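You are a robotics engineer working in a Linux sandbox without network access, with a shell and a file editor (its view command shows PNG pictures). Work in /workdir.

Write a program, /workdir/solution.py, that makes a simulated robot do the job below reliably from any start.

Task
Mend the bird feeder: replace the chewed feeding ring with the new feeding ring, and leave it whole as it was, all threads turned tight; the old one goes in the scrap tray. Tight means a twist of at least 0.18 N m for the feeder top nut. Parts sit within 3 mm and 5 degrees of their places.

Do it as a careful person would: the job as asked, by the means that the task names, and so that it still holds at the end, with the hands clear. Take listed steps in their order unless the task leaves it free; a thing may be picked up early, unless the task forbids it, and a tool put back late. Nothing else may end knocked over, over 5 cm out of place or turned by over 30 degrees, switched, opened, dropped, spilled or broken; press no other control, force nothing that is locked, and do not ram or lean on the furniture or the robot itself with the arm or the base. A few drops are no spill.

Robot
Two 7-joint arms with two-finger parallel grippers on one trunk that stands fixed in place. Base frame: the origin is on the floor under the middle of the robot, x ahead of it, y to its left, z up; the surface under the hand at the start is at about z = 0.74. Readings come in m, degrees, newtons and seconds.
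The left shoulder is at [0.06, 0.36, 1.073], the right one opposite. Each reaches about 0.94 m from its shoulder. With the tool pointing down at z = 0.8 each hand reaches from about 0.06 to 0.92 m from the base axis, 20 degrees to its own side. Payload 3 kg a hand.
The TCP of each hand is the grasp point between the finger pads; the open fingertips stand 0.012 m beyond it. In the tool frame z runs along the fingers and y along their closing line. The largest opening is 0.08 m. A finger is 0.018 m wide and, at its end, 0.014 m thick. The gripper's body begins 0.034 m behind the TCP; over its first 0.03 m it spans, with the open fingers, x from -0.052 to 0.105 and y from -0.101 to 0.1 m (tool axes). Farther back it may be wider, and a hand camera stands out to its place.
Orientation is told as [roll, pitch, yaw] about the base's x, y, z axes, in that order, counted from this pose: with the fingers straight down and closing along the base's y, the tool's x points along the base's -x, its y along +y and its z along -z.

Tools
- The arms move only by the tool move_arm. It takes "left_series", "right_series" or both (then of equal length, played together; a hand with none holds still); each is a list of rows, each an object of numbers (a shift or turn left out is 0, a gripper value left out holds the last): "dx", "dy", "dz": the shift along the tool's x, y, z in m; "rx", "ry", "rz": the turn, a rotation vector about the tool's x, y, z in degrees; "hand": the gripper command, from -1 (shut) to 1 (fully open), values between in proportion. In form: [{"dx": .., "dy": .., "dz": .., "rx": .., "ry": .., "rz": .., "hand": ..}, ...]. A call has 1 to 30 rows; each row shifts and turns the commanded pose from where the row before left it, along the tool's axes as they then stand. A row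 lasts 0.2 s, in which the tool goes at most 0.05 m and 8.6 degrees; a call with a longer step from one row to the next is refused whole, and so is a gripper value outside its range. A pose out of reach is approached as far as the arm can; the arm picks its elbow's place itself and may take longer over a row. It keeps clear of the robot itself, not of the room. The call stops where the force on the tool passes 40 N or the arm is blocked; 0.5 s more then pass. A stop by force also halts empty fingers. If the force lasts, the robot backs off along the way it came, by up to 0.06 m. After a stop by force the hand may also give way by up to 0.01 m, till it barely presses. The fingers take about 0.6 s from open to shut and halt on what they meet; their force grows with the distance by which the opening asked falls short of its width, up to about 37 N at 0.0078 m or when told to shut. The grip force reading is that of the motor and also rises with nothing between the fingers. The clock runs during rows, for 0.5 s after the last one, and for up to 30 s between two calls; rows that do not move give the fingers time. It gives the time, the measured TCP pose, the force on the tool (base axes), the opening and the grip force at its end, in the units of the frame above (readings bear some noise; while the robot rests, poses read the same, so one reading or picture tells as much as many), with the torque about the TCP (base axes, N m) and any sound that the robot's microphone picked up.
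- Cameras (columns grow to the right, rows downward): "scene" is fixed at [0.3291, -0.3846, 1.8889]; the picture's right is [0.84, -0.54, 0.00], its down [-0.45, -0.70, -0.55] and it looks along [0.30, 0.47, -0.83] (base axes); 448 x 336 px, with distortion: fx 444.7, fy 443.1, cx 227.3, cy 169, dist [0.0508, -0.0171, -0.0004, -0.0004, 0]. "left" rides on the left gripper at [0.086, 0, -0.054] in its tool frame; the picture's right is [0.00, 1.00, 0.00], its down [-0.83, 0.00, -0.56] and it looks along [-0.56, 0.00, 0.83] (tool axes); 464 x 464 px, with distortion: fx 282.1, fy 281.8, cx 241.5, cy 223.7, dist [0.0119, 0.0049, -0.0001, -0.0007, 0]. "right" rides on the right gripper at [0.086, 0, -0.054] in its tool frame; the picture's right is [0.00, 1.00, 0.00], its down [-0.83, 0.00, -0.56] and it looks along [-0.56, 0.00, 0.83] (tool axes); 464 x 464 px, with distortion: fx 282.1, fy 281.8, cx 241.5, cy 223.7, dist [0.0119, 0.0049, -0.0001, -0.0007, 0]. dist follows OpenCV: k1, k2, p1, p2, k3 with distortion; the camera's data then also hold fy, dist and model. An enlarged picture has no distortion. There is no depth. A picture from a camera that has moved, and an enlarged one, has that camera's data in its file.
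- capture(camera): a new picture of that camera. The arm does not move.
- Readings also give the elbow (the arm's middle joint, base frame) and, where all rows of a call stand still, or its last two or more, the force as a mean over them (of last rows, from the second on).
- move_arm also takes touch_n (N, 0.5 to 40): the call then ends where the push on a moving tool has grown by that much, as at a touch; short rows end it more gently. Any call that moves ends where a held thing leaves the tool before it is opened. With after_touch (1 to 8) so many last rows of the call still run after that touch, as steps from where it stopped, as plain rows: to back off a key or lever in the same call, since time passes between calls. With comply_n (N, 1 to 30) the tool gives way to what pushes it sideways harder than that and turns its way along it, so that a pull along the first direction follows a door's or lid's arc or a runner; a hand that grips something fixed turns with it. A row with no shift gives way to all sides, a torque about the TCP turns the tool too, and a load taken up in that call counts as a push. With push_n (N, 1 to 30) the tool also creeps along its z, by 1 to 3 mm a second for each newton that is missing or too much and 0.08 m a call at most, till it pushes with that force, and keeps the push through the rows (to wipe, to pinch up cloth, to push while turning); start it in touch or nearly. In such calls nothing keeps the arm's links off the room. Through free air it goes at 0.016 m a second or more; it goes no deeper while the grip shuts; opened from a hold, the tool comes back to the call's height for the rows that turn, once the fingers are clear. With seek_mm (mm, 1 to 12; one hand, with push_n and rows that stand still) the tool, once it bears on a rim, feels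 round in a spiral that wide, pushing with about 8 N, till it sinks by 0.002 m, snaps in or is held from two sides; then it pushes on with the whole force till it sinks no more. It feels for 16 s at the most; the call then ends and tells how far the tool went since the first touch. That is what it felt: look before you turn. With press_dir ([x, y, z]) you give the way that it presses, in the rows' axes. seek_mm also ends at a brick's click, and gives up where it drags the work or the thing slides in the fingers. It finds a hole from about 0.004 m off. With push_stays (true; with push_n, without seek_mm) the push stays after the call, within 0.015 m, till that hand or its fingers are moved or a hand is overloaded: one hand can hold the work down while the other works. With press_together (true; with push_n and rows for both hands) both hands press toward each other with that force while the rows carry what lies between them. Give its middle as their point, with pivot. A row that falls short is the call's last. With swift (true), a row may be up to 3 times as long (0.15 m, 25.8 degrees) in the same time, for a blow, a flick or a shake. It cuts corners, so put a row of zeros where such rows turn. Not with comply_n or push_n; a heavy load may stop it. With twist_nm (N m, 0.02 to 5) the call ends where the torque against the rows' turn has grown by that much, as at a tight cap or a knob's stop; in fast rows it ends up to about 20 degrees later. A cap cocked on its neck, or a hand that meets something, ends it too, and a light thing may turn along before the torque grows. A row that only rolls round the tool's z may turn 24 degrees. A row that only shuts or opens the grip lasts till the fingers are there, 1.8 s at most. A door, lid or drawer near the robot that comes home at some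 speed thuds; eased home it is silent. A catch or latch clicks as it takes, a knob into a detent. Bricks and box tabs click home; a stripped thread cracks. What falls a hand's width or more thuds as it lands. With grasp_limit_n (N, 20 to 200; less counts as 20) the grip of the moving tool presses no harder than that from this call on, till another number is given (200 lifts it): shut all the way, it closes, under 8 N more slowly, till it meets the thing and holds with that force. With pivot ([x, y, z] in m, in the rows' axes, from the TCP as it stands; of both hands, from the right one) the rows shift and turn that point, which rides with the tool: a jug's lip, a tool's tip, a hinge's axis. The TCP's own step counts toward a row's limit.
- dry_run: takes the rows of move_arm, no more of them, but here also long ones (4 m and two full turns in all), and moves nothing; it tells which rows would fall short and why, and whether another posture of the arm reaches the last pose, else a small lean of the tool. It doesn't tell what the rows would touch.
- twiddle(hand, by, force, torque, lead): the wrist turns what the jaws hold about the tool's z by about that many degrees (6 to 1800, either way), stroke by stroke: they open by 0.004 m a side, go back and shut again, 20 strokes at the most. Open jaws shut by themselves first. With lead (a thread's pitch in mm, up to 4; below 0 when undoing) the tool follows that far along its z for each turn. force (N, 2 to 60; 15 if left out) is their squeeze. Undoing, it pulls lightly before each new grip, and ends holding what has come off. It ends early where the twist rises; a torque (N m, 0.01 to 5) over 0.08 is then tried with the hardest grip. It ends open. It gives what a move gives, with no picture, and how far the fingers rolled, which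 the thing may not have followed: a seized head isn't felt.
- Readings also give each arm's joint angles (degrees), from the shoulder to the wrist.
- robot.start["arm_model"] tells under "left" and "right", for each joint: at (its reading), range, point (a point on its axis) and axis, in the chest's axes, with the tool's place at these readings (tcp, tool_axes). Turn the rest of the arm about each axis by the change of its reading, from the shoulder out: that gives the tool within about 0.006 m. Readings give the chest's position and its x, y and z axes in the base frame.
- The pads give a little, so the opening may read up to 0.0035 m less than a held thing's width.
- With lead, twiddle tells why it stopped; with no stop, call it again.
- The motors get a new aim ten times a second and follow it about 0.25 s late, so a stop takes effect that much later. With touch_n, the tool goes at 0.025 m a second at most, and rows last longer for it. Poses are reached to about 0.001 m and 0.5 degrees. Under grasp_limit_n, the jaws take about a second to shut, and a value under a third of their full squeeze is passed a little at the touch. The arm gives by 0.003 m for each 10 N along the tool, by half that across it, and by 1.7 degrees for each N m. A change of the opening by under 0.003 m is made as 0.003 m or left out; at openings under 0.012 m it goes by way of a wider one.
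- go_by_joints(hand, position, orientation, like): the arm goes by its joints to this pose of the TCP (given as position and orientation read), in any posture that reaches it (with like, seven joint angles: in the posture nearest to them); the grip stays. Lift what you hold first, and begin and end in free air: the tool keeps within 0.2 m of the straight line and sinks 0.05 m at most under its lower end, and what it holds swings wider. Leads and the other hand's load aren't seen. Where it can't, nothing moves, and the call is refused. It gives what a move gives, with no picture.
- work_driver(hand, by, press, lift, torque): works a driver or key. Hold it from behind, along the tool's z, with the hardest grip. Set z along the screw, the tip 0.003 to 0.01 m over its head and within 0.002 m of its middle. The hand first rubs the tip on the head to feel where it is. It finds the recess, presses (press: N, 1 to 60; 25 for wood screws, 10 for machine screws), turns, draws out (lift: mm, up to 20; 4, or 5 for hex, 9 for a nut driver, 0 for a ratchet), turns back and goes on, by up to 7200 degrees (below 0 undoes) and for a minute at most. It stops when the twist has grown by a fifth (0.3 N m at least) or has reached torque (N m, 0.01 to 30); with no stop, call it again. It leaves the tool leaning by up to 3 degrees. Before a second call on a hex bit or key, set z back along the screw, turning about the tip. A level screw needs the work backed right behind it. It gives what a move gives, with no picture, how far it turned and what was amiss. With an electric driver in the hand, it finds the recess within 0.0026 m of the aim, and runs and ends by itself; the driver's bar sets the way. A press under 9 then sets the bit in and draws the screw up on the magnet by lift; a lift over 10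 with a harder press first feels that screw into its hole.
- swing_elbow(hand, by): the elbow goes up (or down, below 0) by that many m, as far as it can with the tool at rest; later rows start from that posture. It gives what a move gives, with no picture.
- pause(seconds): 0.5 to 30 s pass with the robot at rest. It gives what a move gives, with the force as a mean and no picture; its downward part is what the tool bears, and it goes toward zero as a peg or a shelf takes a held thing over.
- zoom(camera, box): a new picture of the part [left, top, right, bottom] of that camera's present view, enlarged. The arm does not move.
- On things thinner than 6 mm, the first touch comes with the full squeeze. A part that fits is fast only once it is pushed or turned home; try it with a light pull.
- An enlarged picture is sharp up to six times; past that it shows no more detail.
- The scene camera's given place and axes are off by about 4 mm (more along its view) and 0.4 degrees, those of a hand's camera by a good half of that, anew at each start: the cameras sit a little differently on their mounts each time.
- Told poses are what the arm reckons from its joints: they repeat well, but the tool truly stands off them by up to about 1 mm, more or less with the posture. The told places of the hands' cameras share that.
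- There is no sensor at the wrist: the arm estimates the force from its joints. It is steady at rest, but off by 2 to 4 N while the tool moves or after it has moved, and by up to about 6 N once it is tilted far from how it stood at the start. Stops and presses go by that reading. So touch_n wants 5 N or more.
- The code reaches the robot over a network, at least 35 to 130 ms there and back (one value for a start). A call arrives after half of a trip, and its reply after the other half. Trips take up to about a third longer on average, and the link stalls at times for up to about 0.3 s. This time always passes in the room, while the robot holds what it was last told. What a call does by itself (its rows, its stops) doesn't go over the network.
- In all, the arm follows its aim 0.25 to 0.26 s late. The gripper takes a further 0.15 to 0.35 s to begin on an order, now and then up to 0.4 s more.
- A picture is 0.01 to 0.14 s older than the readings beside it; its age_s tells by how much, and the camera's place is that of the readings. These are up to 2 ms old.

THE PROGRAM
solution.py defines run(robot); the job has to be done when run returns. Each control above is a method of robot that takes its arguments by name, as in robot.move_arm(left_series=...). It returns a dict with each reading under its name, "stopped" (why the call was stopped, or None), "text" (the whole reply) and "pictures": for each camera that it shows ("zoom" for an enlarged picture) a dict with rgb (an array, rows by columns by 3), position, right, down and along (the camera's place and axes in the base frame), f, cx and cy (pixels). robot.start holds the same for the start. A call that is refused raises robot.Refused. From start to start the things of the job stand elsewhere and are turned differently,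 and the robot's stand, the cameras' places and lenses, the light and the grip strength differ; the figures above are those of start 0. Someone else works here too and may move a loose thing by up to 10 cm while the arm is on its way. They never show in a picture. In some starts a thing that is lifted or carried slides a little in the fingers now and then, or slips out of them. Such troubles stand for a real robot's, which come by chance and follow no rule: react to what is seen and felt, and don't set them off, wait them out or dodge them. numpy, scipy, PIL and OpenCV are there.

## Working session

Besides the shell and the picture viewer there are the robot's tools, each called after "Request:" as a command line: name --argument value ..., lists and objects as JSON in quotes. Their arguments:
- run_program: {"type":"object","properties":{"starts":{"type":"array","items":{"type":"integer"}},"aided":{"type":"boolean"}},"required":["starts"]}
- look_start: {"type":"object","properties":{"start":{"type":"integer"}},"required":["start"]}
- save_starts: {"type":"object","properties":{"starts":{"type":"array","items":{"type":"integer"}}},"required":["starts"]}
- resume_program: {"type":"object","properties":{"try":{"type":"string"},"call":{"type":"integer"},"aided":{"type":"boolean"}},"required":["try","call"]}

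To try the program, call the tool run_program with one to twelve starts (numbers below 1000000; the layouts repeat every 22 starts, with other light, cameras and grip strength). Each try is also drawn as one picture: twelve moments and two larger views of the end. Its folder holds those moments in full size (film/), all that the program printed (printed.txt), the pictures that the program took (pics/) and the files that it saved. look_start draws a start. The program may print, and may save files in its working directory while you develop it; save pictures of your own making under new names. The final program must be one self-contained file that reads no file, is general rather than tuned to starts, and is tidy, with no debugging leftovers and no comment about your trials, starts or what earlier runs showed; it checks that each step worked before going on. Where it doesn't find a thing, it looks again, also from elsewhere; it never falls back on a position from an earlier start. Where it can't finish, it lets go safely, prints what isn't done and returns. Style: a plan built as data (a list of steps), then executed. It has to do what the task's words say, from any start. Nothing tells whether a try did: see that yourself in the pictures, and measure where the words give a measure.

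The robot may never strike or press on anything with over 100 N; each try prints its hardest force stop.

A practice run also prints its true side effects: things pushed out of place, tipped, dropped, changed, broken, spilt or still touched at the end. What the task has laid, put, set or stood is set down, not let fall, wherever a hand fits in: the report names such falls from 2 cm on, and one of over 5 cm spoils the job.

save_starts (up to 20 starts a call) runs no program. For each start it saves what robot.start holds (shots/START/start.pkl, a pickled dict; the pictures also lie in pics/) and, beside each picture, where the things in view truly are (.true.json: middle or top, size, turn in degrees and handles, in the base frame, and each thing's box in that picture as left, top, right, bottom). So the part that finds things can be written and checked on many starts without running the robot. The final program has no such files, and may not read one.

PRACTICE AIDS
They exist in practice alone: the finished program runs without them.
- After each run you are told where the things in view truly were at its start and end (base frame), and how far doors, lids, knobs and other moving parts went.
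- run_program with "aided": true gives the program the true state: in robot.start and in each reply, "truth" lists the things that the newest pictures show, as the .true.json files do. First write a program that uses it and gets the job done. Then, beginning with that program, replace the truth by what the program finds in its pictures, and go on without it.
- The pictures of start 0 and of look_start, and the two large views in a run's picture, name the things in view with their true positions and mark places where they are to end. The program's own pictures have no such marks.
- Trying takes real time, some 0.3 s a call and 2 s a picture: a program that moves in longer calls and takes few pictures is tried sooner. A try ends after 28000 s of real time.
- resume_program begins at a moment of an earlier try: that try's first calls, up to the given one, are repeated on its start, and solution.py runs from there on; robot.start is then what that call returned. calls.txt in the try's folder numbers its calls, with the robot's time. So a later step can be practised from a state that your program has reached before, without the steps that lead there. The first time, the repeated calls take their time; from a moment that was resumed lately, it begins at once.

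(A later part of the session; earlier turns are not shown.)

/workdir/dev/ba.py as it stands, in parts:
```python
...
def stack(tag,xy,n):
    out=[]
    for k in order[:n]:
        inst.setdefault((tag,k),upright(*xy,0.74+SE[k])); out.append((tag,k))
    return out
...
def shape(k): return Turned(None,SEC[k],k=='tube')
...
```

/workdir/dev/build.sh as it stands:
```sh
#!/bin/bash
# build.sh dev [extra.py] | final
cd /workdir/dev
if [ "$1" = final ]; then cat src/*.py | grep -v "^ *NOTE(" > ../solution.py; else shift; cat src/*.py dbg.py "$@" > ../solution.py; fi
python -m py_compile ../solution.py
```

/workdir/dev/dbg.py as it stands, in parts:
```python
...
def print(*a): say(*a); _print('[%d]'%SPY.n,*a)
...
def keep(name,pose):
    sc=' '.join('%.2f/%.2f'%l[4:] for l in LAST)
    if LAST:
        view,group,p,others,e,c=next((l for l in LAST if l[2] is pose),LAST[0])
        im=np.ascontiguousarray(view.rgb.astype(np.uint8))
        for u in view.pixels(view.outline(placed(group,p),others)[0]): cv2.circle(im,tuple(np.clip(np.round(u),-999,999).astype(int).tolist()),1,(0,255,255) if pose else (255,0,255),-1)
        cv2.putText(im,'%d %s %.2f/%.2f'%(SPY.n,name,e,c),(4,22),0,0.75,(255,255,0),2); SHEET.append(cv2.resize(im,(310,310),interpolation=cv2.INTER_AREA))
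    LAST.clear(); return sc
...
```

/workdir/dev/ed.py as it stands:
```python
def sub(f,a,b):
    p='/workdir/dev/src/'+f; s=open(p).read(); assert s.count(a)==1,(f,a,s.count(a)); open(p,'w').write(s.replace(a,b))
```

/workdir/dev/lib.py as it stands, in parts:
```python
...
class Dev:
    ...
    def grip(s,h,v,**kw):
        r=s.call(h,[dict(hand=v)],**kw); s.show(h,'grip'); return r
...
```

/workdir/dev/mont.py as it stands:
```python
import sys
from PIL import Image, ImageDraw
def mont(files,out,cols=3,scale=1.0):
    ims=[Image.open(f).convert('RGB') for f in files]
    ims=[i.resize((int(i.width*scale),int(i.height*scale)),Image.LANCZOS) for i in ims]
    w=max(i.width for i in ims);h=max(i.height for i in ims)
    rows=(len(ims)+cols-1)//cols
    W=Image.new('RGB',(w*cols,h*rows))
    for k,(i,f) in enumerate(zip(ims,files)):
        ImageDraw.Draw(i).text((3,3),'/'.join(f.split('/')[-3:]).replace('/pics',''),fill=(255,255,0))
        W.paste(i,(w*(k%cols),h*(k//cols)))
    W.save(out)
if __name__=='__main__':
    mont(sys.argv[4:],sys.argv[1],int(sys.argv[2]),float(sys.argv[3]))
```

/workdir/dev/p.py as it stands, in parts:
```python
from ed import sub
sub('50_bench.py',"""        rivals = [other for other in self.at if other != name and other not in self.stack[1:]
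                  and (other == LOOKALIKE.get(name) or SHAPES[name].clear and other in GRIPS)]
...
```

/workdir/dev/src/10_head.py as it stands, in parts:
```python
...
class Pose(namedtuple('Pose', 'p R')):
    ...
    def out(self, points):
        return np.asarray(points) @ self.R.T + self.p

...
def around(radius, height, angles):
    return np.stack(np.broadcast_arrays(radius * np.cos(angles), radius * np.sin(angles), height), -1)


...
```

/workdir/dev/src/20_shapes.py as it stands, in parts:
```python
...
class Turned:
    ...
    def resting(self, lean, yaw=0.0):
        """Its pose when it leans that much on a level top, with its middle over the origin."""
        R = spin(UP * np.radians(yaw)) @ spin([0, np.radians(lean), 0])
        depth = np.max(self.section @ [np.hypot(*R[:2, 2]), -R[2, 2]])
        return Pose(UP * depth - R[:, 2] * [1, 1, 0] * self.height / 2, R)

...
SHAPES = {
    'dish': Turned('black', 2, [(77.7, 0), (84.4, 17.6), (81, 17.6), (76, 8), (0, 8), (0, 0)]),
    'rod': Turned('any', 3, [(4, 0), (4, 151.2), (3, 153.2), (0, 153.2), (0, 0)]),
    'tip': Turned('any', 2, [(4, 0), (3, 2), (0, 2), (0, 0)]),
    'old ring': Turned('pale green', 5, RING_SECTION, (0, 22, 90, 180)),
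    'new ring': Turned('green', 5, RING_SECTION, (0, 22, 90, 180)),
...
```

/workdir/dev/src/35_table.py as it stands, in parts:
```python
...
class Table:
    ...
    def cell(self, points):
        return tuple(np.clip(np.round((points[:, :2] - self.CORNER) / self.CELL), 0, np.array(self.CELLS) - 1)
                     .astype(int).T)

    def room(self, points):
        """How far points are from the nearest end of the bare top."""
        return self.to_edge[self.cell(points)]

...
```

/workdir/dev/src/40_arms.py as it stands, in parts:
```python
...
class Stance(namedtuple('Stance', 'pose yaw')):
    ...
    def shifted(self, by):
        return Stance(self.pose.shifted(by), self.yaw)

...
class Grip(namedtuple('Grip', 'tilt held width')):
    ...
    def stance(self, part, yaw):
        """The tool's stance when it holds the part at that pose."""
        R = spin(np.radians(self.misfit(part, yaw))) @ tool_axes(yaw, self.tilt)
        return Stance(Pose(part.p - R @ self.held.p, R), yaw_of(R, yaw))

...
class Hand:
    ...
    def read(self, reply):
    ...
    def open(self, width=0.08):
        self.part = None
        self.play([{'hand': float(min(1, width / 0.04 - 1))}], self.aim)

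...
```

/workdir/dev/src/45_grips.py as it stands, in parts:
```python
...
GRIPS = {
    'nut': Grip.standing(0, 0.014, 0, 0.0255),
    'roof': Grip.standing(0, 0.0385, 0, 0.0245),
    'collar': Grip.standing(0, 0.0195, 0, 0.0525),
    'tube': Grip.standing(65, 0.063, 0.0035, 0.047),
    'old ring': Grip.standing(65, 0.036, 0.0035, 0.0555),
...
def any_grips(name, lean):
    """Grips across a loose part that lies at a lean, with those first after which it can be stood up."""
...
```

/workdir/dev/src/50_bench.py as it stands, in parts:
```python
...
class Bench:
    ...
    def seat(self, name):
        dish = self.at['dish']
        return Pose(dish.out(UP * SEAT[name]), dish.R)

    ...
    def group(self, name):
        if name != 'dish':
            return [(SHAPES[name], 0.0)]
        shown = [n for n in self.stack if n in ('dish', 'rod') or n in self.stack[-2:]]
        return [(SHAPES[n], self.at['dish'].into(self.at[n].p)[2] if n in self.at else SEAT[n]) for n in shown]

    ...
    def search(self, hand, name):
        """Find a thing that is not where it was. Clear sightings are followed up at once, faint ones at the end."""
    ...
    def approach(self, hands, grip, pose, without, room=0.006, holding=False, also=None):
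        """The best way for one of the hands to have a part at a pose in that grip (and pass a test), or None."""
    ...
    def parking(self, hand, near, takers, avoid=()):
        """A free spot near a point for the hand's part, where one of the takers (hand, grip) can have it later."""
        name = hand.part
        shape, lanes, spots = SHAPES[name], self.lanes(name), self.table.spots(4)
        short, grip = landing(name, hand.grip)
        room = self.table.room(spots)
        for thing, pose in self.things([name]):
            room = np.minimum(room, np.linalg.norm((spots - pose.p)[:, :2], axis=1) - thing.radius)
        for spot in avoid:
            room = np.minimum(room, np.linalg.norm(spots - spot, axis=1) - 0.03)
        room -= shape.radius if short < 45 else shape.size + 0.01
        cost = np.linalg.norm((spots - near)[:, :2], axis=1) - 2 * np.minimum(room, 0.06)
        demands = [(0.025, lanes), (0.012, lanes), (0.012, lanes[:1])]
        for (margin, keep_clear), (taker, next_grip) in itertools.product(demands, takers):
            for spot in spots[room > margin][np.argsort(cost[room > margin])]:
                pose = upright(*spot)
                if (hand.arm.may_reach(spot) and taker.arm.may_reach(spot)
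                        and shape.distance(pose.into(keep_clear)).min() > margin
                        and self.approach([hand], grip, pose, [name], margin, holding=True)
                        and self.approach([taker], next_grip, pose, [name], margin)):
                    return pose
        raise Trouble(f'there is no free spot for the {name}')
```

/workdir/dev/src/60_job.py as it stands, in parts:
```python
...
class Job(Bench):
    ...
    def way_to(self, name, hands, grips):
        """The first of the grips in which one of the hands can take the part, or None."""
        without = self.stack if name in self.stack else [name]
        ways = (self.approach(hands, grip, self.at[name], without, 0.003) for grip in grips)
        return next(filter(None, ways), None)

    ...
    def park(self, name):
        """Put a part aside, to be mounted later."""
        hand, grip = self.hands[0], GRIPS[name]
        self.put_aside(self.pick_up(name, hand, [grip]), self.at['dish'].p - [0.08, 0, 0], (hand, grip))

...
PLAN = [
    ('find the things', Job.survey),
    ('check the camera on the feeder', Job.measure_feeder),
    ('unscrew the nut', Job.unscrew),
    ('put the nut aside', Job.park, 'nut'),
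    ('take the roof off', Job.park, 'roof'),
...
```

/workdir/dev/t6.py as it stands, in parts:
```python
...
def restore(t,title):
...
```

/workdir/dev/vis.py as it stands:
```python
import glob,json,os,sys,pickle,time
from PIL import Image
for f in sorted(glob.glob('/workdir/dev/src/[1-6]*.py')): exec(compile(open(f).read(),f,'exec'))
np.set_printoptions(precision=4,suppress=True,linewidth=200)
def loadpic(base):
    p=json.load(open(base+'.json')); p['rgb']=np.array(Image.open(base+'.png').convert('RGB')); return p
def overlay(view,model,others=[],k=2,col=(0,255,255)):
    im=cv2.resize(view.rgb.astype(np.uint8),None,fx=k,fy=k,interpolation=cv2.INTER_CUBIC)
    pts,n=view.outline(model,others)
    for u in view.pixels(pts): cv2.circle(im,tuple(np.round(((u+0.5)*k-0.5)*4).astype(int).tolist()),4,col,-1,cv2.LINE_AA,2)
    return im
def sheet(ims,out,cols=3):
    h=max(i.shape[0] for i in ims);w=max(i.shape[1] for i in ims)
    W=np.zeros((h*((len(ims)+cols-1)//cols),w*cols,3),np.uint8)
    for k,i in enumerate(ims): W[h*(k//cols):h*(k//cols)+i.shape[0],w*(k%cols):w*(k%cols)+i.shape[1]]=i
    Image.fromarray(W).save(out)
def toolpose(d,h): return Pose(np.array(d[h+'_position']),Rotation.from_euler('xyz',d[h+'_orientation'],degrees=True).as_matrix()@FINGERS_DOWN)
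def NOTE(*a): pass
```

```bash
cd /workdir/runs; python - <<'E'
import glob,re,numpy as np
def nums(s): return [float(x) for x in re.findall(r'-?\d+\.?\d*',s)]
for f in sorted(glob.glob('*/log.txt')):
    L=open(f).read().split('\n')
    for i,l in enumerate(L):
        m=re.search(r'Trouble: the (.*) slipped',l)
        if not m: continue
        n=m.group(1)
        mv=next((x for x in L[i-1::-1] if ' mv ' in x),None) if i else None
        if not mv: continue
        p=nums(re.search(r'mv . \[(.*?)\]',mv).group(1))
        ex=next((x for x in L[i:] if re.search(r'(exam|seen) '+n+' ',x) and 'None' not in x and max(map(abs,nums((re.search(r'err \[(.*?)\]',x) or re.match('()','')).group(1)) or [0]))<6),None)
        if ex:
            br=re.findall(r'\[(.*?)\]',ex); q=nums(br[2] if 'exam' in ex else br[1]); lean=re.search(r'lean ([\d.]+)',ex).group(1)
            print(f[:12],'%-9s'%n,'real' if 'left the tool' in mv else 'frcd','h %.2f'%(p[2]-0.74),'from',np.round(p[:2],2),'moved',np.round(np.subtract(q[:2],p[:2]),2),'%.2f'%np.hypot(*np.subtract(q[:2],p[:2])),'lean',lean)
        else: print(f[:12],'%-9s'%n,'real' if 'left the tool' in mv else 'frcd','h %.2f'%(p[2]-0.74),'from',np.round(p[:2],2),'LOST')
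E
```

```text
022_start10/ new ring  real h 0.22 from [0.72 0.29] LOST
022_start18/ old ring  real h 0.15 from [ 0.5  -0.21] moved [ 0. -0.] 0.01 lean 0.3
022_start18/ old ring  real h 0.20 from [ 0.62 -0.2 ] moved [-0.1  -0.07] 0.12 lean 0.2
024_start18/ old ring  real h 0.10 from [ 0.58 -0.19] moved [-0.06 -0.  ] 0.06 lean 0.3
024_start4/l new ring  real h 0.19 from [0.66 0.2 ] moved [ 0.01 -0.  ] 0.01 lean 36.6
024_start5/l new ring  frcd h 0.06 from [0.58 0.45] moved [-0.01  0.01] 0.02 lean 23.1
027_start5/l new ring  frcd h 0.03 from [0.58 0.37] LOST
034_start27/ new ring  real h 0.04 from [0.58 0.36] moved [ 0.03 -0.04] 0.05 lean 23.8
034_start27/ new ring  real h 0.05 from [0.61 0.33] LOST
035_start38/ new ring  real h 0.23 from [0.76 0.2 ] moved [0.01 0.03] 0.03 lean 179.4
035_start38/ new ring  real h 0.06 from [0.76 0.25] moved [-0.02 -0.03] 0.04 lean 0.3
036_start34/ nut       frcd h 0.19 from [ 0.72 -0.04] moved [-0.15  0.01] 0.15 lean 162.9
036_start44/ collar    frcd h 0.19 from [0.72 0.3 ] moved [-0.07  0.18] 0.19 lean 89.8
036_start44/ roof      frcd h 0.21 from [0.72 0.3 ] moved [-0.  0.] 0.00 lean 0.2
036_start45/ roof      frcd h 0.05 from [0.64 0.35] moved [ 0.21 -0.13] 0.25 lean 145.0
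036_start46/ roof      frcd h 0.16 from [0.58 0.23] moved [-0. -0.] 0.00 lean 0.1
036_start46/ collar    frcd h 0.14 from [0.58 0.23] moved [-0.08  0.22] 0.24 lean 89.8
036_start46/ old ring  frcd h 0.06 from [0.58 0.24] LOST
036_start47/ tube      frcd h 0.11 from [0.6  0.08] moved [-0.08 -0.19] 0.21 lean 0.1
036_start47/ new ring  frcd h 0.06 from [0.6  0.08] moved [ 0. -0.] 0.00 lean 0.1
036_start47/ collar    frcd h 0.03 from [0.48 0.15] moved [ 0. -0.] 0.00 lean 0.4
036_start50/ roof      frcd h 0.16 from [ 0.48 -0.02] moved [ 0. -0.] 0.00 lean 0.1
036_start50/ tube      frcd h 0.11 from [ 0.48 -0.01] moved [ 0. -0.] 0.00 lean 0.3
036_start50/ tube      real h 0.16 from [ 0.48 -0.01] moved [ 0. -0.] 0.00 lean 0.2
036_start50/ collar    frcd h 0.19 from [ 0.48 -0.02] moved [0.13 0.33] 0.36 lean 0.2
036_start51/ roof      frcd h 0.16 from [0.64 0.25] moved [-0. -0.] 0.00 lean 0.1
036_start51/ old ring  real h 0.14 from [0.64 0.25] moved [ 0. -0.] 0.00 lean 0.1
036_start51/ old ring  frcd h 0.06 from [0.64 0.26] moved [-0.04 -0.1 ] 0.11 lean 23.5
036_start51/ new ring  real h 0.23 from [0.59 0.39] LOST
036_start54/ roof      frcd h 0.16 from [0.66 0.04] moved [-0.1   0.15] 0.17 lean 0.1
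036_start54/ old ring  frcd h 0.06 from [0.66 0.04] LOST
036_start54/ roof      real h 0.14 from [0.54 0.21] moved [ 0. -0.] 0.00 lean 0.1
036_start54/ nut       frcd h 0.03 from [0.5  0.05] moved [ 0.26 -0.01] 0.26 lean 159.3
036_start57/ nut       frcd h 0.19 from [0.54 0.21] moved [-0.13 -0.07] 0.15 lean 0.8
036_start57/ collar    frcd h 0.14 from [0.54 0.21] LOST
036_start57/ new ring  frcd h 0.06 from [0.54 0.21] moved [ 0.   -0.01] 0.01 lean 176.1
036_start62/ collar    frcd h 0.14 from [0.68 0.13] moved [-0.14 -0.02] 0.14 lean 0.1
036_start62/ tube      frcd h 0.11 from [0.68 0.13] moved [-0.12  0.2 ] 0.23 lean 0.1
036_start62/ new ring  frcd h 0.06 from [0.68 0.13] moved [ 0. -0.] 0.01 lean 175.0
040_start54/ nut       real h 0.13 from [0.5  0.01] moved [0.02 0.08] 0.08 lean 87.4
044_start66/ new ring  real h 0.09 from [0.76 0.49] moved [0.04 0.04] 0.05 lean 0.5
044_start68/ tube      real h 0.16 from [0.58 0.24] moved [ 0. -0.] 0.00 lean 0.3
044_start72/ old ring  real h 0.23 from [0.71 0.28] moved [-0.01 -0.05] 0.05 lean 0.1
044_start72/ roof      real h 0.23 from [0.47 0.18] moved [-0.01  0.01] 0.01 lean 0.2
044_start73/ tube      real h 0.17 from [0.64 0.26] moved [ 0. -0.] 0.00 lean 0.1
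044_start74/ tube      real h 0.23 from [ 0.5  -0.13] LOST
044_start78/ old ring  real h 0.05 from [0.56 0.17] moved [-0.   -0.01] 0.01 lean 0.3
049_start48/ nut       real h 0.21 from [0.58 0.29] moved [-0.19  0.11] 0.22 lean 92.1
049_start53/ new ring  real h 0.05 from [0.6  0.23] moved [0.04 0.03] 0.05 lean 22.7
049_start53/ tube      real h 0.19 from [0.56 0.11] LOST
```

```bash
cd /workdir/dev; cat src/35_table.py; python mont.py m.png 6 1.0 $(ls ../runs/044_start*/map.png)
```

```text
def sift(mask, how, size):
    return cv2.morphologyEx(mask.astype(np.uint8), how, cv2.getStructuringElement(cv2.MORPH_ELLIPSE, (size, size)))


def patches(mask, least):
    """The connected patches of a mask that have at least so many cells."""
    count, labels, stats, _ = cv2.connectedComponentsWithStats(mask, connectivity=4)
    return [(labels == k).astype(np.uint8) for k in range(1, count) if stats[k, cv2.CC_STAT_AREA] >= least]


def hull(mask):
    return cv2.fillConvexPoly(np.zeros_like(mask), cv2.convexHull(cv2.findNonZero(mask)), 1)


class Table:
    """A map of the bare table top, and of whatever unknown things stand on it."""
    CELL, CORNER, CELLS = 0.005, np.array([0.2, -0.75]), (200, 310)
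    TALL = 0.28

    def __init__(self, level, views, things):
        self.level = level
        spots = lattice(*(np.arange(n) * self.CELL + c for n, c in zip(self.CELLS, self.CORNER)), [level])
        # Floor and wall can pass for pale wood, so only full colour counts for the table's extent.
        wooden = patches(self.wood(spots, views, things, 0.6), 1)
        if not wooden:
            raise Trouble('the table does not show')
        top = hull(max(wooden, key=np.sum))
        bare = self.wood(spots, views, things, 0.35) & top
        unknown = np.zeros_like(top)
        for patch in patches(sift(top > bare, cv2.MORPH_OPEN, 11), 1):
            unknown |= hull(patch)
        self.to_edge = cv2.distanceTransform(np.uint8(bare > unknown), cv2.DIST_L2, 5) * self.CELL
        self.to_unknown = np.minimum(cv2.distanceTransform(1 - unknown, cv2.DIST_L2, 5), 200) * self.CELL
        self.top = top

    def wood(self, spots, views, things, fullness):
        """The cells that lie under a known thing or show as wood, in a large patch, in one of the views."""
        found = np.zeros(len(spots), bool)
        for view in views:
            mask, saturation = view.is_colour('wood') > 0, view.hsv[..., 1]
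            mask &= saturation > fullness * np.percentile(np.append(saturation[mask], 0), 75)
            mask = sum(patches(sift(mask, cv2.MORPH_OPEN, 5), 0.04 * mask.size), np.zeros(mask.shape, np.float32))
            mask *= 1 - view.cover(things)
            pixels = view.pixels(spots)
            found |= view.framed(pixels) & (view.camera.into(spots)[:, 2] > 0.05) & (sample(mask, pixels) > 0.5)
        for shape, pose in things:
            found |= np.linalg.norm((spots - pose.p)[:, :2], axis=1) < shape.radius + 0.015
        return sift(sift(found.reshape(self.CELLS), cv2.MORPH_CLOSE, 7), cv2.MORPH_OPEN, 21)

    def spots(self, every):
        """Points on the table top, in every so many cells."""
        cells = np.argwhere(self.top[::every, ::every]) * every
        return np.column_stack([cells * self.CELL + self.CORNER, np.full(len(cells), self.level)])

    def cell(self, points):
        return tuple(np.clip(np.round((points[:, :2] - self.CORNER) / self.CELL), 0, np.array(self.CELLS) - 1)
                     .astype(int).T)

    def room(self, points):
        """How far points are from the nearest end of the bare top."""
        return self.to_edge[self.cell(points)]

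    def distance(self, points):
        """How far points are from the unknown things, which are taken to be tall."""
        return np.hypot(self.to_unknown[self.cell(points)], np.maximum(0, points[:, 2] - self.level - self.TALL))
```

View /workdir/dev/m.png

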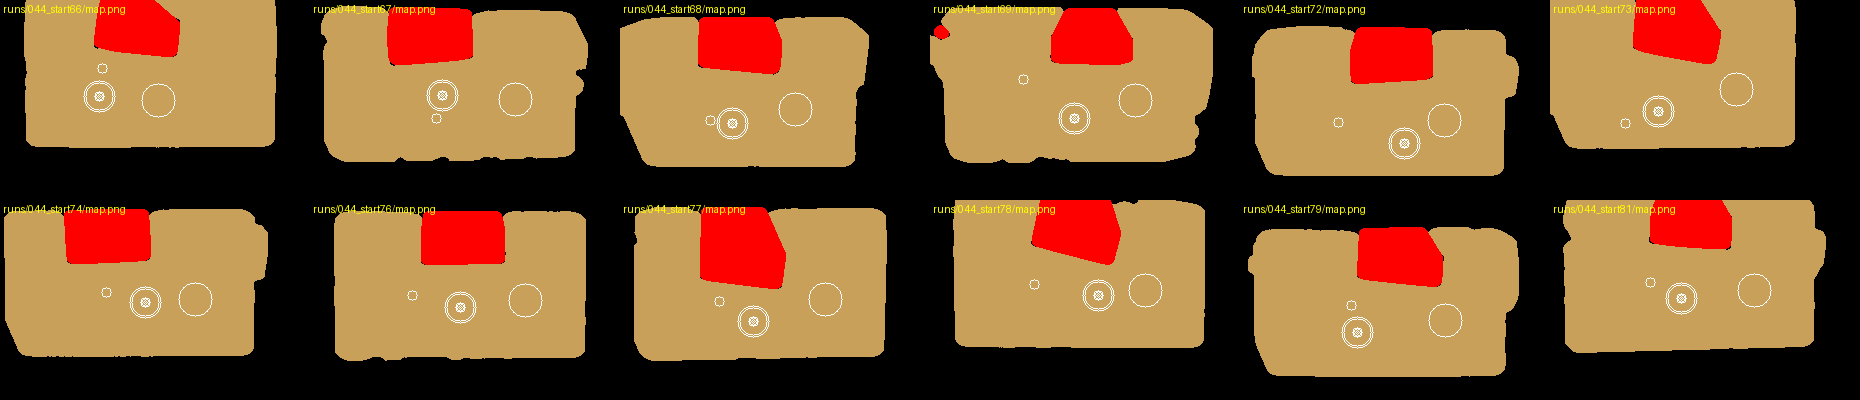

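```bash
cd /workdir/dev; cat t6.py; cat t7.py | head -40
```

```text
import sys
from vis import *
def restore(t,title):
    snaps=pickle.load(open(f'/workdir/runs/{t}/snaps.pkl','rb')); S=snaps[[k for k in snaps if title in k][0]]
    class R: start=S['start']; Refused=Exception
    job=Job(R)
    job.at={k:Pose(np.array(p),np.array(R)) for k,(p,R) in S['at'].items()}; job.stack=S['stack']; job.level=S['level']
    job.table=Table.__new__(Table); job.table.__dict__.update(S['table'])
    job.hands=[next(h for h in job.hands if h.name==d['name']) for d in S['hands']]
    for h,d in zip(job.hands,S['hands']):
        h.part=d['part']; h.grip=d['grip'] and Grip(d['grip'][0],Pose(*d['grip'][1]),d['grip'][2]); h.mount_error=d['me'] and Pose(*d['me'])
        h.aim=h.stance=Stance(Pose(*d['aim']),d['yaw']); h.pose=h.aim.pose
    return job
from t6 import *
job=restore('024_start17','screw the nut')
import glob
for f in sorted(glob.glob('/workdir/runs/024_start17/pics/[34]*.json')):
    if 'zoom' in f or int(f.split('/')[-1][:3]) not in range(320,460): continue
    p=loadpic(f[:-5]); name=f.split('_')[-1][:-5]
    h=next((h for h in job.hands if h.name==name),None)
    tool=h and camera_pose(p).carry(h.mount.inverse())
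    v=View(p,h and h.mount_error,tool,0.08)
    t=time.time(); sp=likely_spots(v,SHAPES['nut'],job.table.spots(2)); s=job.spot_in(v,'nut')
    print(f[-14:],v.framed(v.pixels(np.array([0.398,-0.007,0.75]))),np.round(sp,2)[:,:2].tolist() if sp else [],s and (round(s[0],2),s[1].p,round(s[1].lean)),'%.1fs'%(time.time()-t))
```

```bash
cd /workdir/dev; head -20 vis.py; cat > t10.py <<'E'
"""offline: simulate the parking choices"""
from t6 import *
import glob
ims=[]
for t in sys.argv[2:]:
    job=restore(t,'unscrew'); tb=job.table
    tb.to_brink=cv2.distanceTransform(np.pad(tb.top,1),cv2.DIST_L2,5)[1:-1,1:-1]*tb.CELL
    hand=job.hands[0]; out=[]; t0=time.time()
    def fake_pick(name,h,grips):
        h.part,h.grip=name,grips[0]
        if name in job.stack: job.stack.remove(name)
        way=job.approach([h],grips[0],job.at[name],[*job.stack,name],0.001)
        if way: h.aim=h.stance=way.stance; h.pose=way.stance.pose
        else: out.append('NOWAY '+name)
        return h
    def fake_down(h,spot,*a):
        job.at[h.part]=spot; out.append('%s %.2f/%.2f'%(h.part[:3],tb.to_brink[tb.cell(spot.p[None])][0],np.linalg.norm((spot.p-job.at['dish'].p)[:2]))); h.part=None; return True
    job.pick_up=fake_pick; job.set_down=fake_down; job.examine=lambda *a:True
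    try:
        for title,step,*a in PLAN[3:9]: step(job,*a)
    except Trouble as e: out.append(str(e))
    for n in ('new ring','tube','collar','roof','nut'):
        a=job.approach([hand],GRIPS[n],job.at[n],[n],0.003); b=job.approach([hand],GRIPS[n],job.seat(n),[*job.stack,n],0.003,True,)
        if not(a and b): out.append('BLOCKED %s %s %s'%(n,bool(a),bool(b)))
    print(t,hand.name,'dish %.2f'%tb.to_brink[tb.cell(job.at['dish'].p[None])][0],*out,'%.0fs'%(time.time()-t0),flush=True)
    im=np.zeros((*tb.CELLS,3),np.uint8); im[tb.to_edge>0]=(90,160,200); im[tb.to_unknown==0]=(0,0,255)
    C={'nut':(0,255,255),'roof':(0,80,200),'collar':(0,0,255),'tube':(255,200,200),'old ring':(200,255,200),'new ring':(0,160,0)}
    for n,p in job.at.items(): cv2.circle(im,tuple(int(v[0]) for v in tb.cell(p.p[None])[::-1]),int(SHAPES[n].radius/tb.CELL),C.get(n,(60,60,60)),-1)
    im=np.ascontiguousarray(im[::-1,::-1]); cv2.putText(im,t[4:],(2,14),0,0.5,(255,255,255)); ims.append(im)
ims+=[ims[0]*0]*(-len(ims)%6)
cv2.imwrite(sys.argv[1],np.vstack([np.hstack(ims[i:i+6]) for i in range(0,len(ims),6)]))
E
ALL="$(cd ../runs; ls -d 044_* 049_* 035_start{17,29,30,33,37,38} | tr '\n' ' ')"; echo $ALL; ./build.sh dev; python t10.py m.png $ALL
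```

```text
import glob,json,os,sys,pickle,time
from PIL import Image
for f in sorted(glob.glob('/workdir/dev/src/[1-6]*.py')): exec(compile(open(f).read(),f,'exec'))
np.set_printoptions(precision=4,suppress=True,linewidth=200)
def loadpic(base):
    p=json.load(open(base+'.json')); p['rgb']=np.array(Image.open(base+'.png').convert('RGB')); return p
def overlay(view,model,others=[],k=2,col=(0,255,255)):
    im=cv2.resize(view.rgb.astype(np.uint8),None,fx=k,fy=k,interpolation=cv2.INTER_CUBIC)
    pts,n=view.outline(model,others)
    for u in view.pixels(pts): cv2.circle(im,tuple(np.round(((u+0.5)*k-0.5)*4).astype(int).tolist()),4,col,-1,cv2.LINE_AA,2)
    return im
def sheet(ims,out,cols=3):
    h=max(i.shape[0] for i in ims);w=max(i.shape[1] for i in ims)
    W=np.zeros((h*((len(ims)+cols-1)//cols),w*cols,3),np.uint8)
    for k,i in enumerate(ims): W[h*(k//cols):h*(k//cols)+i.shape[0],w*(k%cols):w*(k%cols)+i.shape[1]]=i
    Image.fromarray(W).save(out)
def toolpose(d,h): return Pose(np.array(d[h+'_position']),Rotation.from_euler('xyz',d[h+'_orientation'],degrees=True).as_matrix()@FINGERS_DOWN)
def NOTE(*a): pass
035_start17 035_start29 035_start30 035_start33 035_start37 035_start38 044_start66 044_start67 044_start68 044_start69 044_start72 044_start73 044_start74 044_start76 044_start77 044_start78 044_start79 044_start81 049_start48 049_start49 049_start53 049_start58
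035_start17 left dish 0.16 nut 0.08/0.16 roo 0.14/0.21 col 0.16/0.15 tub 0.28/0.17 old 0.10/0.30 2s
035_start29 left dish 0.19 nut 0.07/0.16 roo 0.15/0.23 col 0.25/0.17 tub 0.05/0.15 old 0.11/0.41 2s
035_start30 left dish 0.28 nut 0.12/0.16 roo 0.14/0.21 col 0.14/0.17 tub 0.06/0.23 old 0.05/0.38 2s
035_start33 left dish 0.19 nut 0.08/0.15 roo 0.13/0.21 col 0.06/0.14 tub 0.08/0.27 old 0.18/0.28 2s
035_start37 left dish 0.25 nut 0.10/0.16 roo 0.10/0.19 col 0.16/0.17 tub 0.06/0.22 old 0.12/0.32 2s
035_start38 left dish 0.32 nut 0.16/0.16 roo 0.16/0.21 col 0.17/0.17 tub 0.08/0.25 old 0.32/0.18 2s
044_start66 left dish 0.26 nut 0.10/0.16 roo 0.12/0.20 col 0.12/0.17 new 0.20/0.17 tub 0.09/0.26 old 0.09/0.45 2s
044_start67 left dish 0.32 nut 0.19/0.15 roo 0.17/0.25 col 0.25/0.16 tub 0.09/0.25 old 0.14/0.30 2s
044_start68 left dish 0.22 nut 0.08/0.16 roo 0.12/0.21 col 0.08/0.15 tub 0.38/0.17 old 0.10/0.38 2s
044_start69 left dish 0.22 nut 0.07/0.15 roo 0.13/0.21 col 0.07/0.15 tub 0.22/0.19 old 0.10/0.18 2s
044_start72 left dish 0.16 nut 0.06/0.15 roo 0.14/0.21 col 0.12/0.17 tub 0.28/0.18 old 0.34/0.39 3s
044_start73 left dish 0.19 nut 0.09/0.16 roo 0.19/0.20 col 0.07/0.14 tub 0.06/0.14 old 0.10/0.37 2s
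044_start74 left dish 0.27 nut 0.11/0.16 roo 0.13/0.21 col 0.13/0.17 tub 0.09/0.27 old 0.19/0.33 1s
044_start76 left dish 0.27 nut 0.10/0.16 roo 0.14/0.21 col 0.12/0.18 tub 0.08/0.19 old 0.09/0.26 BLOCKED nut False True 1s
044_start77 left dish 0.19 nut 0.08/0.15 roo 0.13/0.21 col 0.06/0.14 tub 0.09/0.28 old 0.26/0.35 2s
044_start78 left dish 0.27 nut 0.10/0.16 roo 0.14/0.21 col 0.12/0.18 tub 0.09/0.19 old 0.14/0.36 1s
044_start79 left dish 0.22 nut 0.09/0.15 roo 0.15/0.21 col 0.15/0.17 new 0.31/0.18 tub 0.07/0.21 old 0.27/0.24 BLOCKED nut False True 2s
044_start81 left dish 0.26 nut 0.12/0.16 roo 0.13/0.22 col 0.11/0.15 tub 0.08/0.23 old 0.18/0.26 1s
049_start48 left dish 0.26 nut 0.10/0.16 roo 0.14/0.21 col 0.12/0.17 new 0.17/0.18 tub 0.08/0.19 old 0.28/0.32 BLOCKED nut False True 1s
049_start49 left dish 0.23 nut 0.08/0.15 roo 0.14/0.22 col 0.10/0.16 tub 0.08/0.17 old 0.30/0.29 2s
049_start53 left dish 0.22 nut 0.07/0.15 roo 0.12/0.20 col 0.07/0.17 new 0.21/0.18 tub 0.33/0.21 old 0.06/0.39 2s
049_start58 left dish 0.26 nut 0.10/0.17 roo 0.14/0.21 col 0.08/0.20 tub 0.32/0.19 old 0.21/0.23 3s
```

```bash
cd /workdir/dev; python - <<'E'
from ed import sub
sub('35_table.py','''        self.top = top
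''','''        self.to_brink = cv2.distanceTransform(top, cv2.DIST_L2, 5) * self.CELL
        self.top = top
''')
sub('35_table.py','''    def distance(self, points):
        """How far points are from the unknown''','''    def inland(self, points):
        """How far points are from the table's edge."""
        return self.to_brink[self.cell(points)]

    def distance(self, points):
        """How far points are from the unknown''')
sub('50_bench.py','''        cost = np.linalg.norm((spots - near)[:, :2], axis=1) - 2 * np.minimum(room, 0.06)
''','''        # These parts roll if they are dropped, so they are kept well away from the edge.
        cost = (np.linalg.norm((spots - near)[:, :2], axis=1) - 2 * np.minimum(room, 0.06)
                - 2 * np.minimum(self.table.inland(spots), 0.24))
''')
sub('60_job.py',"self.at['dish'].p - [0.08, 0, 0], (hand, grip))","self.at['dish'].p, (hand, grip))")
E
ALL="$(cd ../runs; ls -d 044_* 049_* 035_start{17,29,30,33,37,38} | tr '\n' ' ')";  python t10.py m.png $ALL
```

```text
035_start17 left dish 0.16 nut 0.32/0.16 roo 0.26/0.19 col 0.30/0.17 tub 0.14/0.20 old 0.12/0.19 2s
035_start29 left dish 0.19 nut 0.33/0.16 roo 0.27/0.20 col 0.25/0.17 tub 0.33/0.21 old 0.15/0.27 1s
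035_start30 left dish 0.28 nut 0.22/0.17 roo 0.25/0.38 col 0.22/0.14 tub 0.16/0.14 old 0.16/0.16 2s
035_start33 left dish 0.19 nut 0.28/0.16 roo 0.24/0.37 col 0.23/0.20 tub 0.13/0.19 old 0.07/0.38 2s
035_start37 left dish 0.25 nut 0.22/0.15 roo 0.23/0.35 col 0.16/0.17 tub 0.14/0.16 old 0.10/0.35 2s
035_start38 left dish 0.32 nut 0.32/0.16 roo 0.23/0.27 col 0.22/0.15 tub 0.21/0.14 old 0.12/0.20 1s
044_start66 left dish 0.26 nut 0.28/0.16 roo 0.18/0.20 col 0.24/0.14 new 0.09/0.29 tub 0.20/0.16 old 0.10/0.16 2s
044_start67 left dish 0.32 nut 0.29/0.16 roo 0.24/0.18 col 0.38/0.17 tub 0.33/0.25 old 0.14/0.35 1s
044_start68 left dish 0.22 nut 0.28/0.16 roo 0.38/0.18 col 0.38/0.18 tub 0.33/0.27 old 0.18/0.21 2s
044_start69 left dish 0.22 nut 0.34/0.16 roo 0.24/0.21 col 0.25/0.16 tub 0.19/0.21 old 0.07/0.21 1s
044_start72 left dish 0.16 nut 0.32/0.16 roo 0.32/0.22 col 0.19/0.15 tub 0.22/0.24 old 0.10/0.22 2s
044_start73 left dish 0.19 nut 0.33/0.16 roo 0.26/0.20 col 0.25/0.17 tub 0.33/0.21 old 0.14/0.27 1s
044_start74 left dish 0.27 nut 0.23/0.16 roo 0.27/0.40 col 0.20/0.14 tub 0.15/0.14 old 0.15/0.16 2s
044_start76 left dish 0.27 nut 0.31/0.15 roo 0.19/0.18 col 0.22/0.14 tub 0.14/0.14 old 0.08/0.31 2s
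044_start77 left dish 0.19 nut 0.24/0.17 roo 0.26/0.36 col 0.16/0.16 tub 0.17/0.28 old 0.06/0.22 2s
044_start78 left dish 0.27 nut 0.24/0.16 roo 0.19/0.27 col 0.16/0.15 tub 0.31/0.22 old 0.10/0.21 1s
044_start79 left dish 0.22 nut 0.33/0.16 roo 0.29/0.21 col 0.25/0.18 new 0.36/0.18 tub 0.34/0.20 old 0.19/0.30 2s
044_start81 left dish 0.26 nut 0.23/0.16 roo 0.24/0.33 col 0.18/0.17 tub 0.16/0.16 old 0.11/0.35 2s
049_start48 left dish 0.26 nut 0.26/0.16 roo 0.24/0.22 col 0.22/0.15 new 0.17/0.19 tub 0.33/0.17 old 0.24/0.40 2s
049_start49 left dish 0.23 nut 0.24/0.16 roo 0.33/0.21 col 0.32/0.17 tub 0.24/0.26 old 0.12/0.25 2s
049_start53 left dish 0.22 nut 0.29/0.16 roo 0.25/0.28 col 0.24/0.14 new 0.15/0.19 tub 0.19/0.20 old 0.06/0.21 2s
049_start58 left dish 0.26 nut 0.36/0.16 roo 0.24/0.21 col 0.29/0.16 tub 0.37/0.25 old 0.12/0.21 2s
```

View /workdir/dev/m.png

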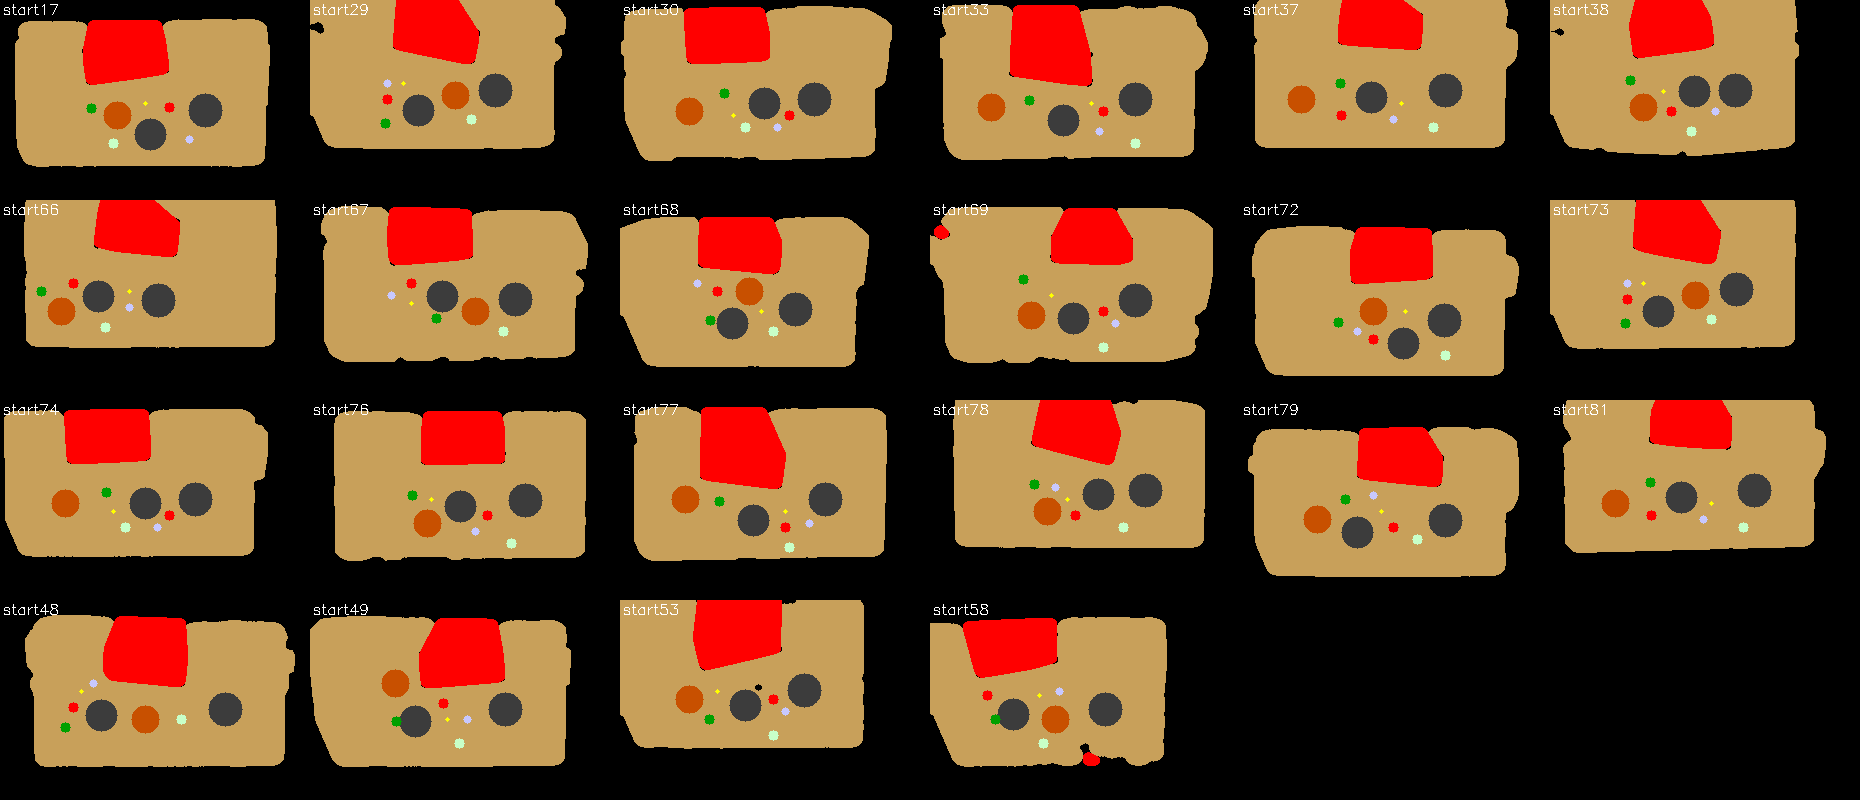

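```bash
cd /workdir/dev; python - <<'E'
from ed import sub
sub('35_table.py','''        self.to_brink = cv2.distanceTransform(top, cv2.DIST_L2, 5) * self.CELL
''','')
sub('35_table.py','''    def inland(self, points):
        """How far points are from the table's edge."""
        return self.to_brink[self.cell(points)]

''','')
sub('50_bench.py','''        # These parts roll if they are dropped, so they are kept well away from the edge.
        cost = (np.linalg.norm((spots - near)[:, :2], axis=1) - 2 * np.minimum(room, 0.06)
                - 2 * np.minimum(self.table.inland(spots), 0.24))
''','''        cost = np.linalg.norm((spots - near)[:, :2], axis=1) - 2 * np.minimum(room, 0.06)
        if 90 in shape.leans:   # it would roll if it fell, so it is kept well away from the table's edge
            cost -= 2 * np.minimum(self.table.room(spots), 0.22)
''')
sub('60_job.py',"self.at['dish'].p, (hand, grip))","self.at['dish'].p - [0.08, 0, 0], (hand, grip))")
E
ALL="$(cd ../runs; ls -d 044_* 049_* 035_start{17,29,30,33,37,38} | tr '\n' ' ')";  python t10.py m.png $ALL
```

```text
035_start17 left dish 0.16 nut 0.22/0.16 roo 0.12/0.20 col 0.26/0.15 tub 0.20/0.23 old 0.06/0.18 2s
035_start29 left dish 0.19 nut 0.25/0.17 roo 0.13/0.21 col 0.27/0.27 tub 0.33/0.17 old 0.15/0.39 2s
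035_start30 left dish 0.28 nut 0.22/0.17 roo 0.10/0.19 col 0.22/0.14 tub 0.14/0.18 old 0.12/0.29 2s
035_start33 left dish 0.19 nut 0.17/0.16 roo 0.12/0.22 col 0.19/0.24 tub 0.09/0.17 old 0.07/0.38 2s
035_start37 left dish 0.25 nut 0.22/0.15 roo 0.12/0.21 col 0.16/0.14 tub 0.10/0.15 old 0.14/0.29 1s
035_start38 left dish 0.32 nut 0.24/0.16 roo 0.12/0.20 col 0.23/0.25 tub 0.21/0.16 old 0.16/0.18 1s
044_start66 left dish 0.26 nut 0.22/0.15 roo 0.10/0.19 col 0.22/0.14 new 0.20/0.18 tub 0.14/0.14 old 0.09/0.31 2s
044_start67 left dish 0.32 nut 0.23/0.16 roo 0.17/0.25 col 0.24/0.22 tub 0.17/0.18 old 0.12/0.38 2s
044_start68 left dish 0.22 nut 0.22/0.17 roo 0.10/0.19 col 0.22/0.27 tub 0.23/0.36 old 0.12/0.36 2s
044_start69 left dish 0.22 nut 0.23/0.15 roo 0.16/0.22 col 0.30/0.17 tub 0.21/0.21 old 0.09/0.21 BLOCKED nut False True 1s
044_start72 left dish 0.16 nut 0.22/0.16 roo 0.10/0.20 col 0.24/0.24 tub 0.31/0.17 old 0.10/0.22 2s
044_start73 left dish 0.19 nut 0.25/0.17 roo 0.12/0.21 col 0.27/0.27 tub 0.33/0.17 old 0.14/0.39 2s
044_start74 left dish 0.27 nut 0.23/0.16 roo 0.11/0.19 col 0.20/0.14 tub 0.15/0.14 old 0.10/0.31 2s
044_start76 left dish 0.27 nut 0.24/0.17 roo 0.14/0.21 col 0.16/0.16 tub 0.10/0.16 old 0.09/0.23 1s
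044_start77 left dish 0.19 nut 0.18/0.16 roo 0.12/0.21 col 0.19/0.24 tub 0.12/0.16 old 0.22/0.38 BLOCKED nut False True 2s
044_start78 left dish 0.27 nut 0.22/0.16 roo 0.10/0.19 col 0.22/0.26 tub 0.14/0.15 old 0.09/0.30 1s
044_start79 left dish 0.22 nut 0.23/0.16 roo 0.15/0.21 col 0.31/0.18 new 0.24/0.29 tub 0.23/0.26 old 0.35/0.20 2s
044_start81 left dish 0.26 nut 0.23/0.16 roo 0.10/0.18 col 0.22/0.23 tub 0.16/0.16 old 0.11/0.35 2s
049_start48 left dish 0.26 nut 0.20/0.15 roo 0.14/0.22 col 0.21/0.14 new 0.20/0.21 tub 0.20/0.25 old 0.20/0.44 2s
049_start49 left dish 0.23 nut 0.20/0.16 roo 0.14/0.25 col 0.31/0.22 tub 0.20/0.26 old 0.08/0.27 2s
049_start53 left dish 0.22 nut 0.21/0.16 roo 0.12/0.20 col 0.21/0.26 new 0.23/0.38 tub 0.09/0.14 old 0.06/0.39 1s
049_start58 left dish 0.26 nut 0.24/0.15 roo 0.12/0.18 col 0.30/0.23 tub 0.12/0.15 old 0.20/0.30 4s
```

View /workdir/dev/m.png

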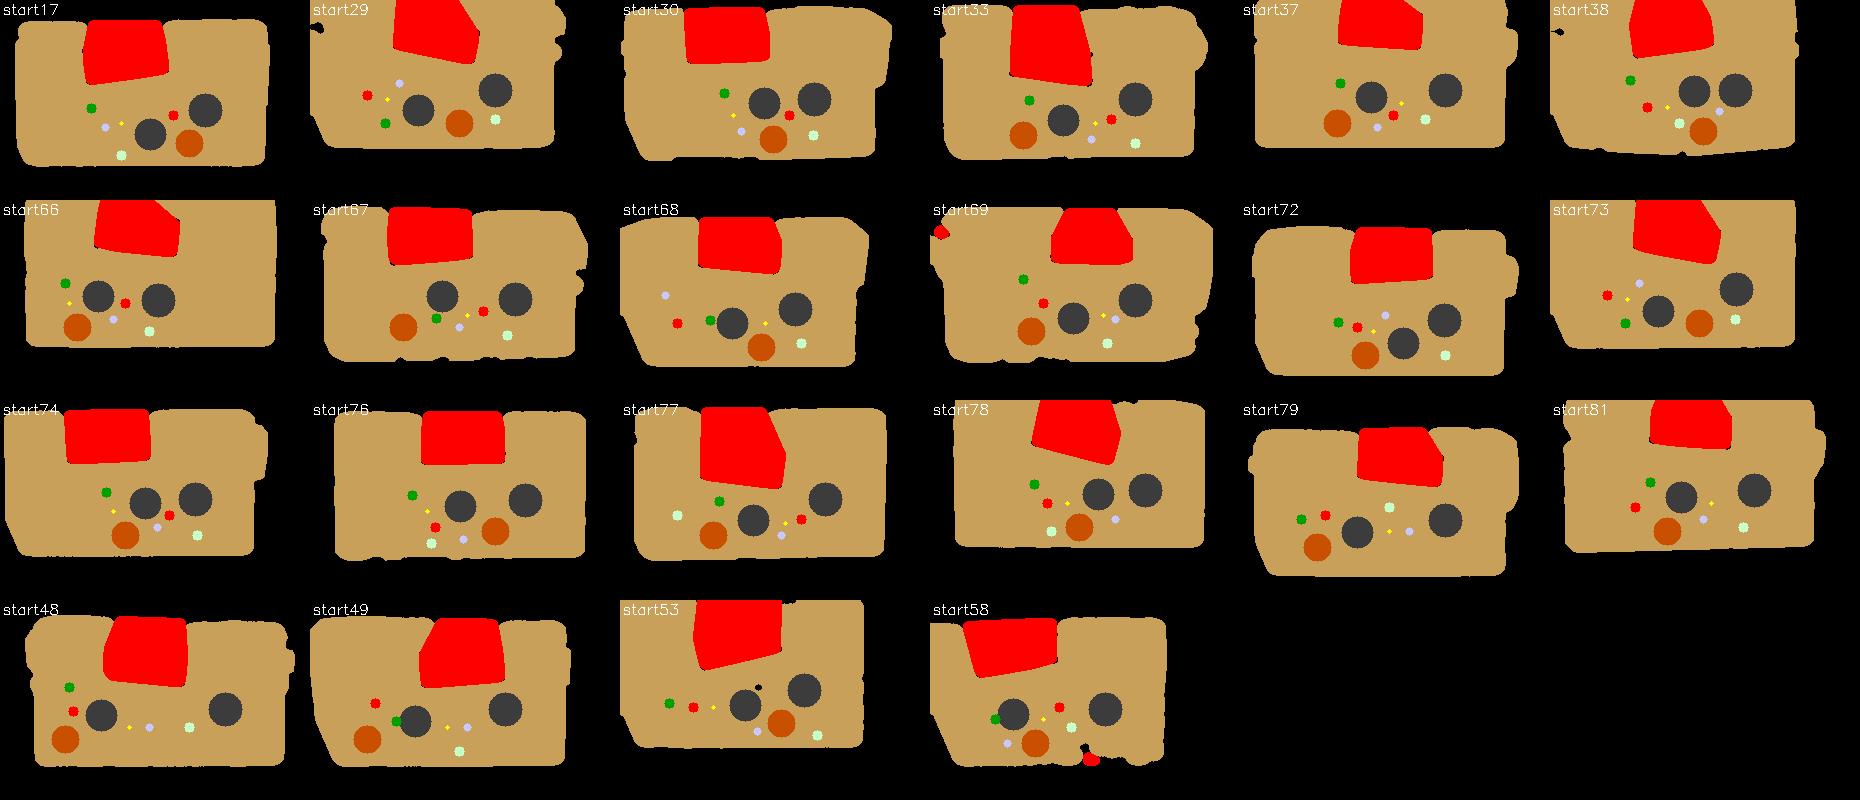

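```bash
cd /workdir/dev; cat > t11.py <<'E'
"""offline: can fallen parts in the dish be had?"""
from t6 import *
def pose_in_dish(job,name,lean,r,brg,yaw=90):
    p=job.at['dish'].p+around(r,0.008,np.radians(brg))
    return SHAPES[name].resting(lean,brg+yaw).shifted(p)
CASES=[('collar',0,0.052,'take the collar',['dish','rod','old ring','tube']),('collar',180,0.052,'take the collar',['dish','rod','old ring','tube']),('collar',90,0.05,'take the collar',['dish','rod','old ring','tube']),
 ('tube',90,0.05,'take the tube',['dish','rod','old ring']),('tube',0,0.053,'take the tube',['dish','rod','old ring']),
 ('old ring',0,0.04,'chewed ring off',['dish','rod']),('old ring',90,0.045,'chewed ring off',['dish','rod']),('old ring',180,0.04,'chewed ring off',['dish','rod']),
 ('nut',90,0.055,'take the collar',['dish','rod','old ring','tube','collar']),('nut',0,0.055,'take the collar',['dish','rod','old ring','tube','collar'])]
for name,lean,r,title,stack in CASES:
    out=[]; t0=time.time()
    for t in sys.argv[1:]:
        s=''
        for brg in range(0,360,45):
            job=restore(t,title); job.stack=list(stack); job.at[name]=pose_in_dish(job,name,lean,r,brg)
            w=job.way_to(name,job.hands[:1],[GRIPS[name]]) or job.way_to(name,job.hands,any_grips(name,job.at[name].lean))
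            s+='.' if not w else 'T' if w.grip.tilt==0 else str(abs(w.grip.tilt))[0]
        out.append(s)
    print('%-9s lean %3d'%(name,lean),*out,'%.0fs'%(time.time()-t0),flush=True)
E
python t11.py 044_start67 044_start69 044_start76
```

```text
collar    lean   0 ........ ........ ........ 8s
collar    lean 180 ........ ........ ........ 8s
collar    lean  90 ........ ........ ........ 4s
tube      lean  90 ........ ........ ........ 4s
tube      lean   0 T6666TTT T6666TTT T6666TTT 2s
old ring  lean   0 T666TTTT TTT66TTT T6666TTT 2s
old ring  lean  90 ........ ........ ........ 4s
old ring  lean 180 .66..666 ...66666 .6666666 4s
nut       lean  90 ........ ........ ........ 4s
nut       lean   0 ........ ........ ........ 10s
```

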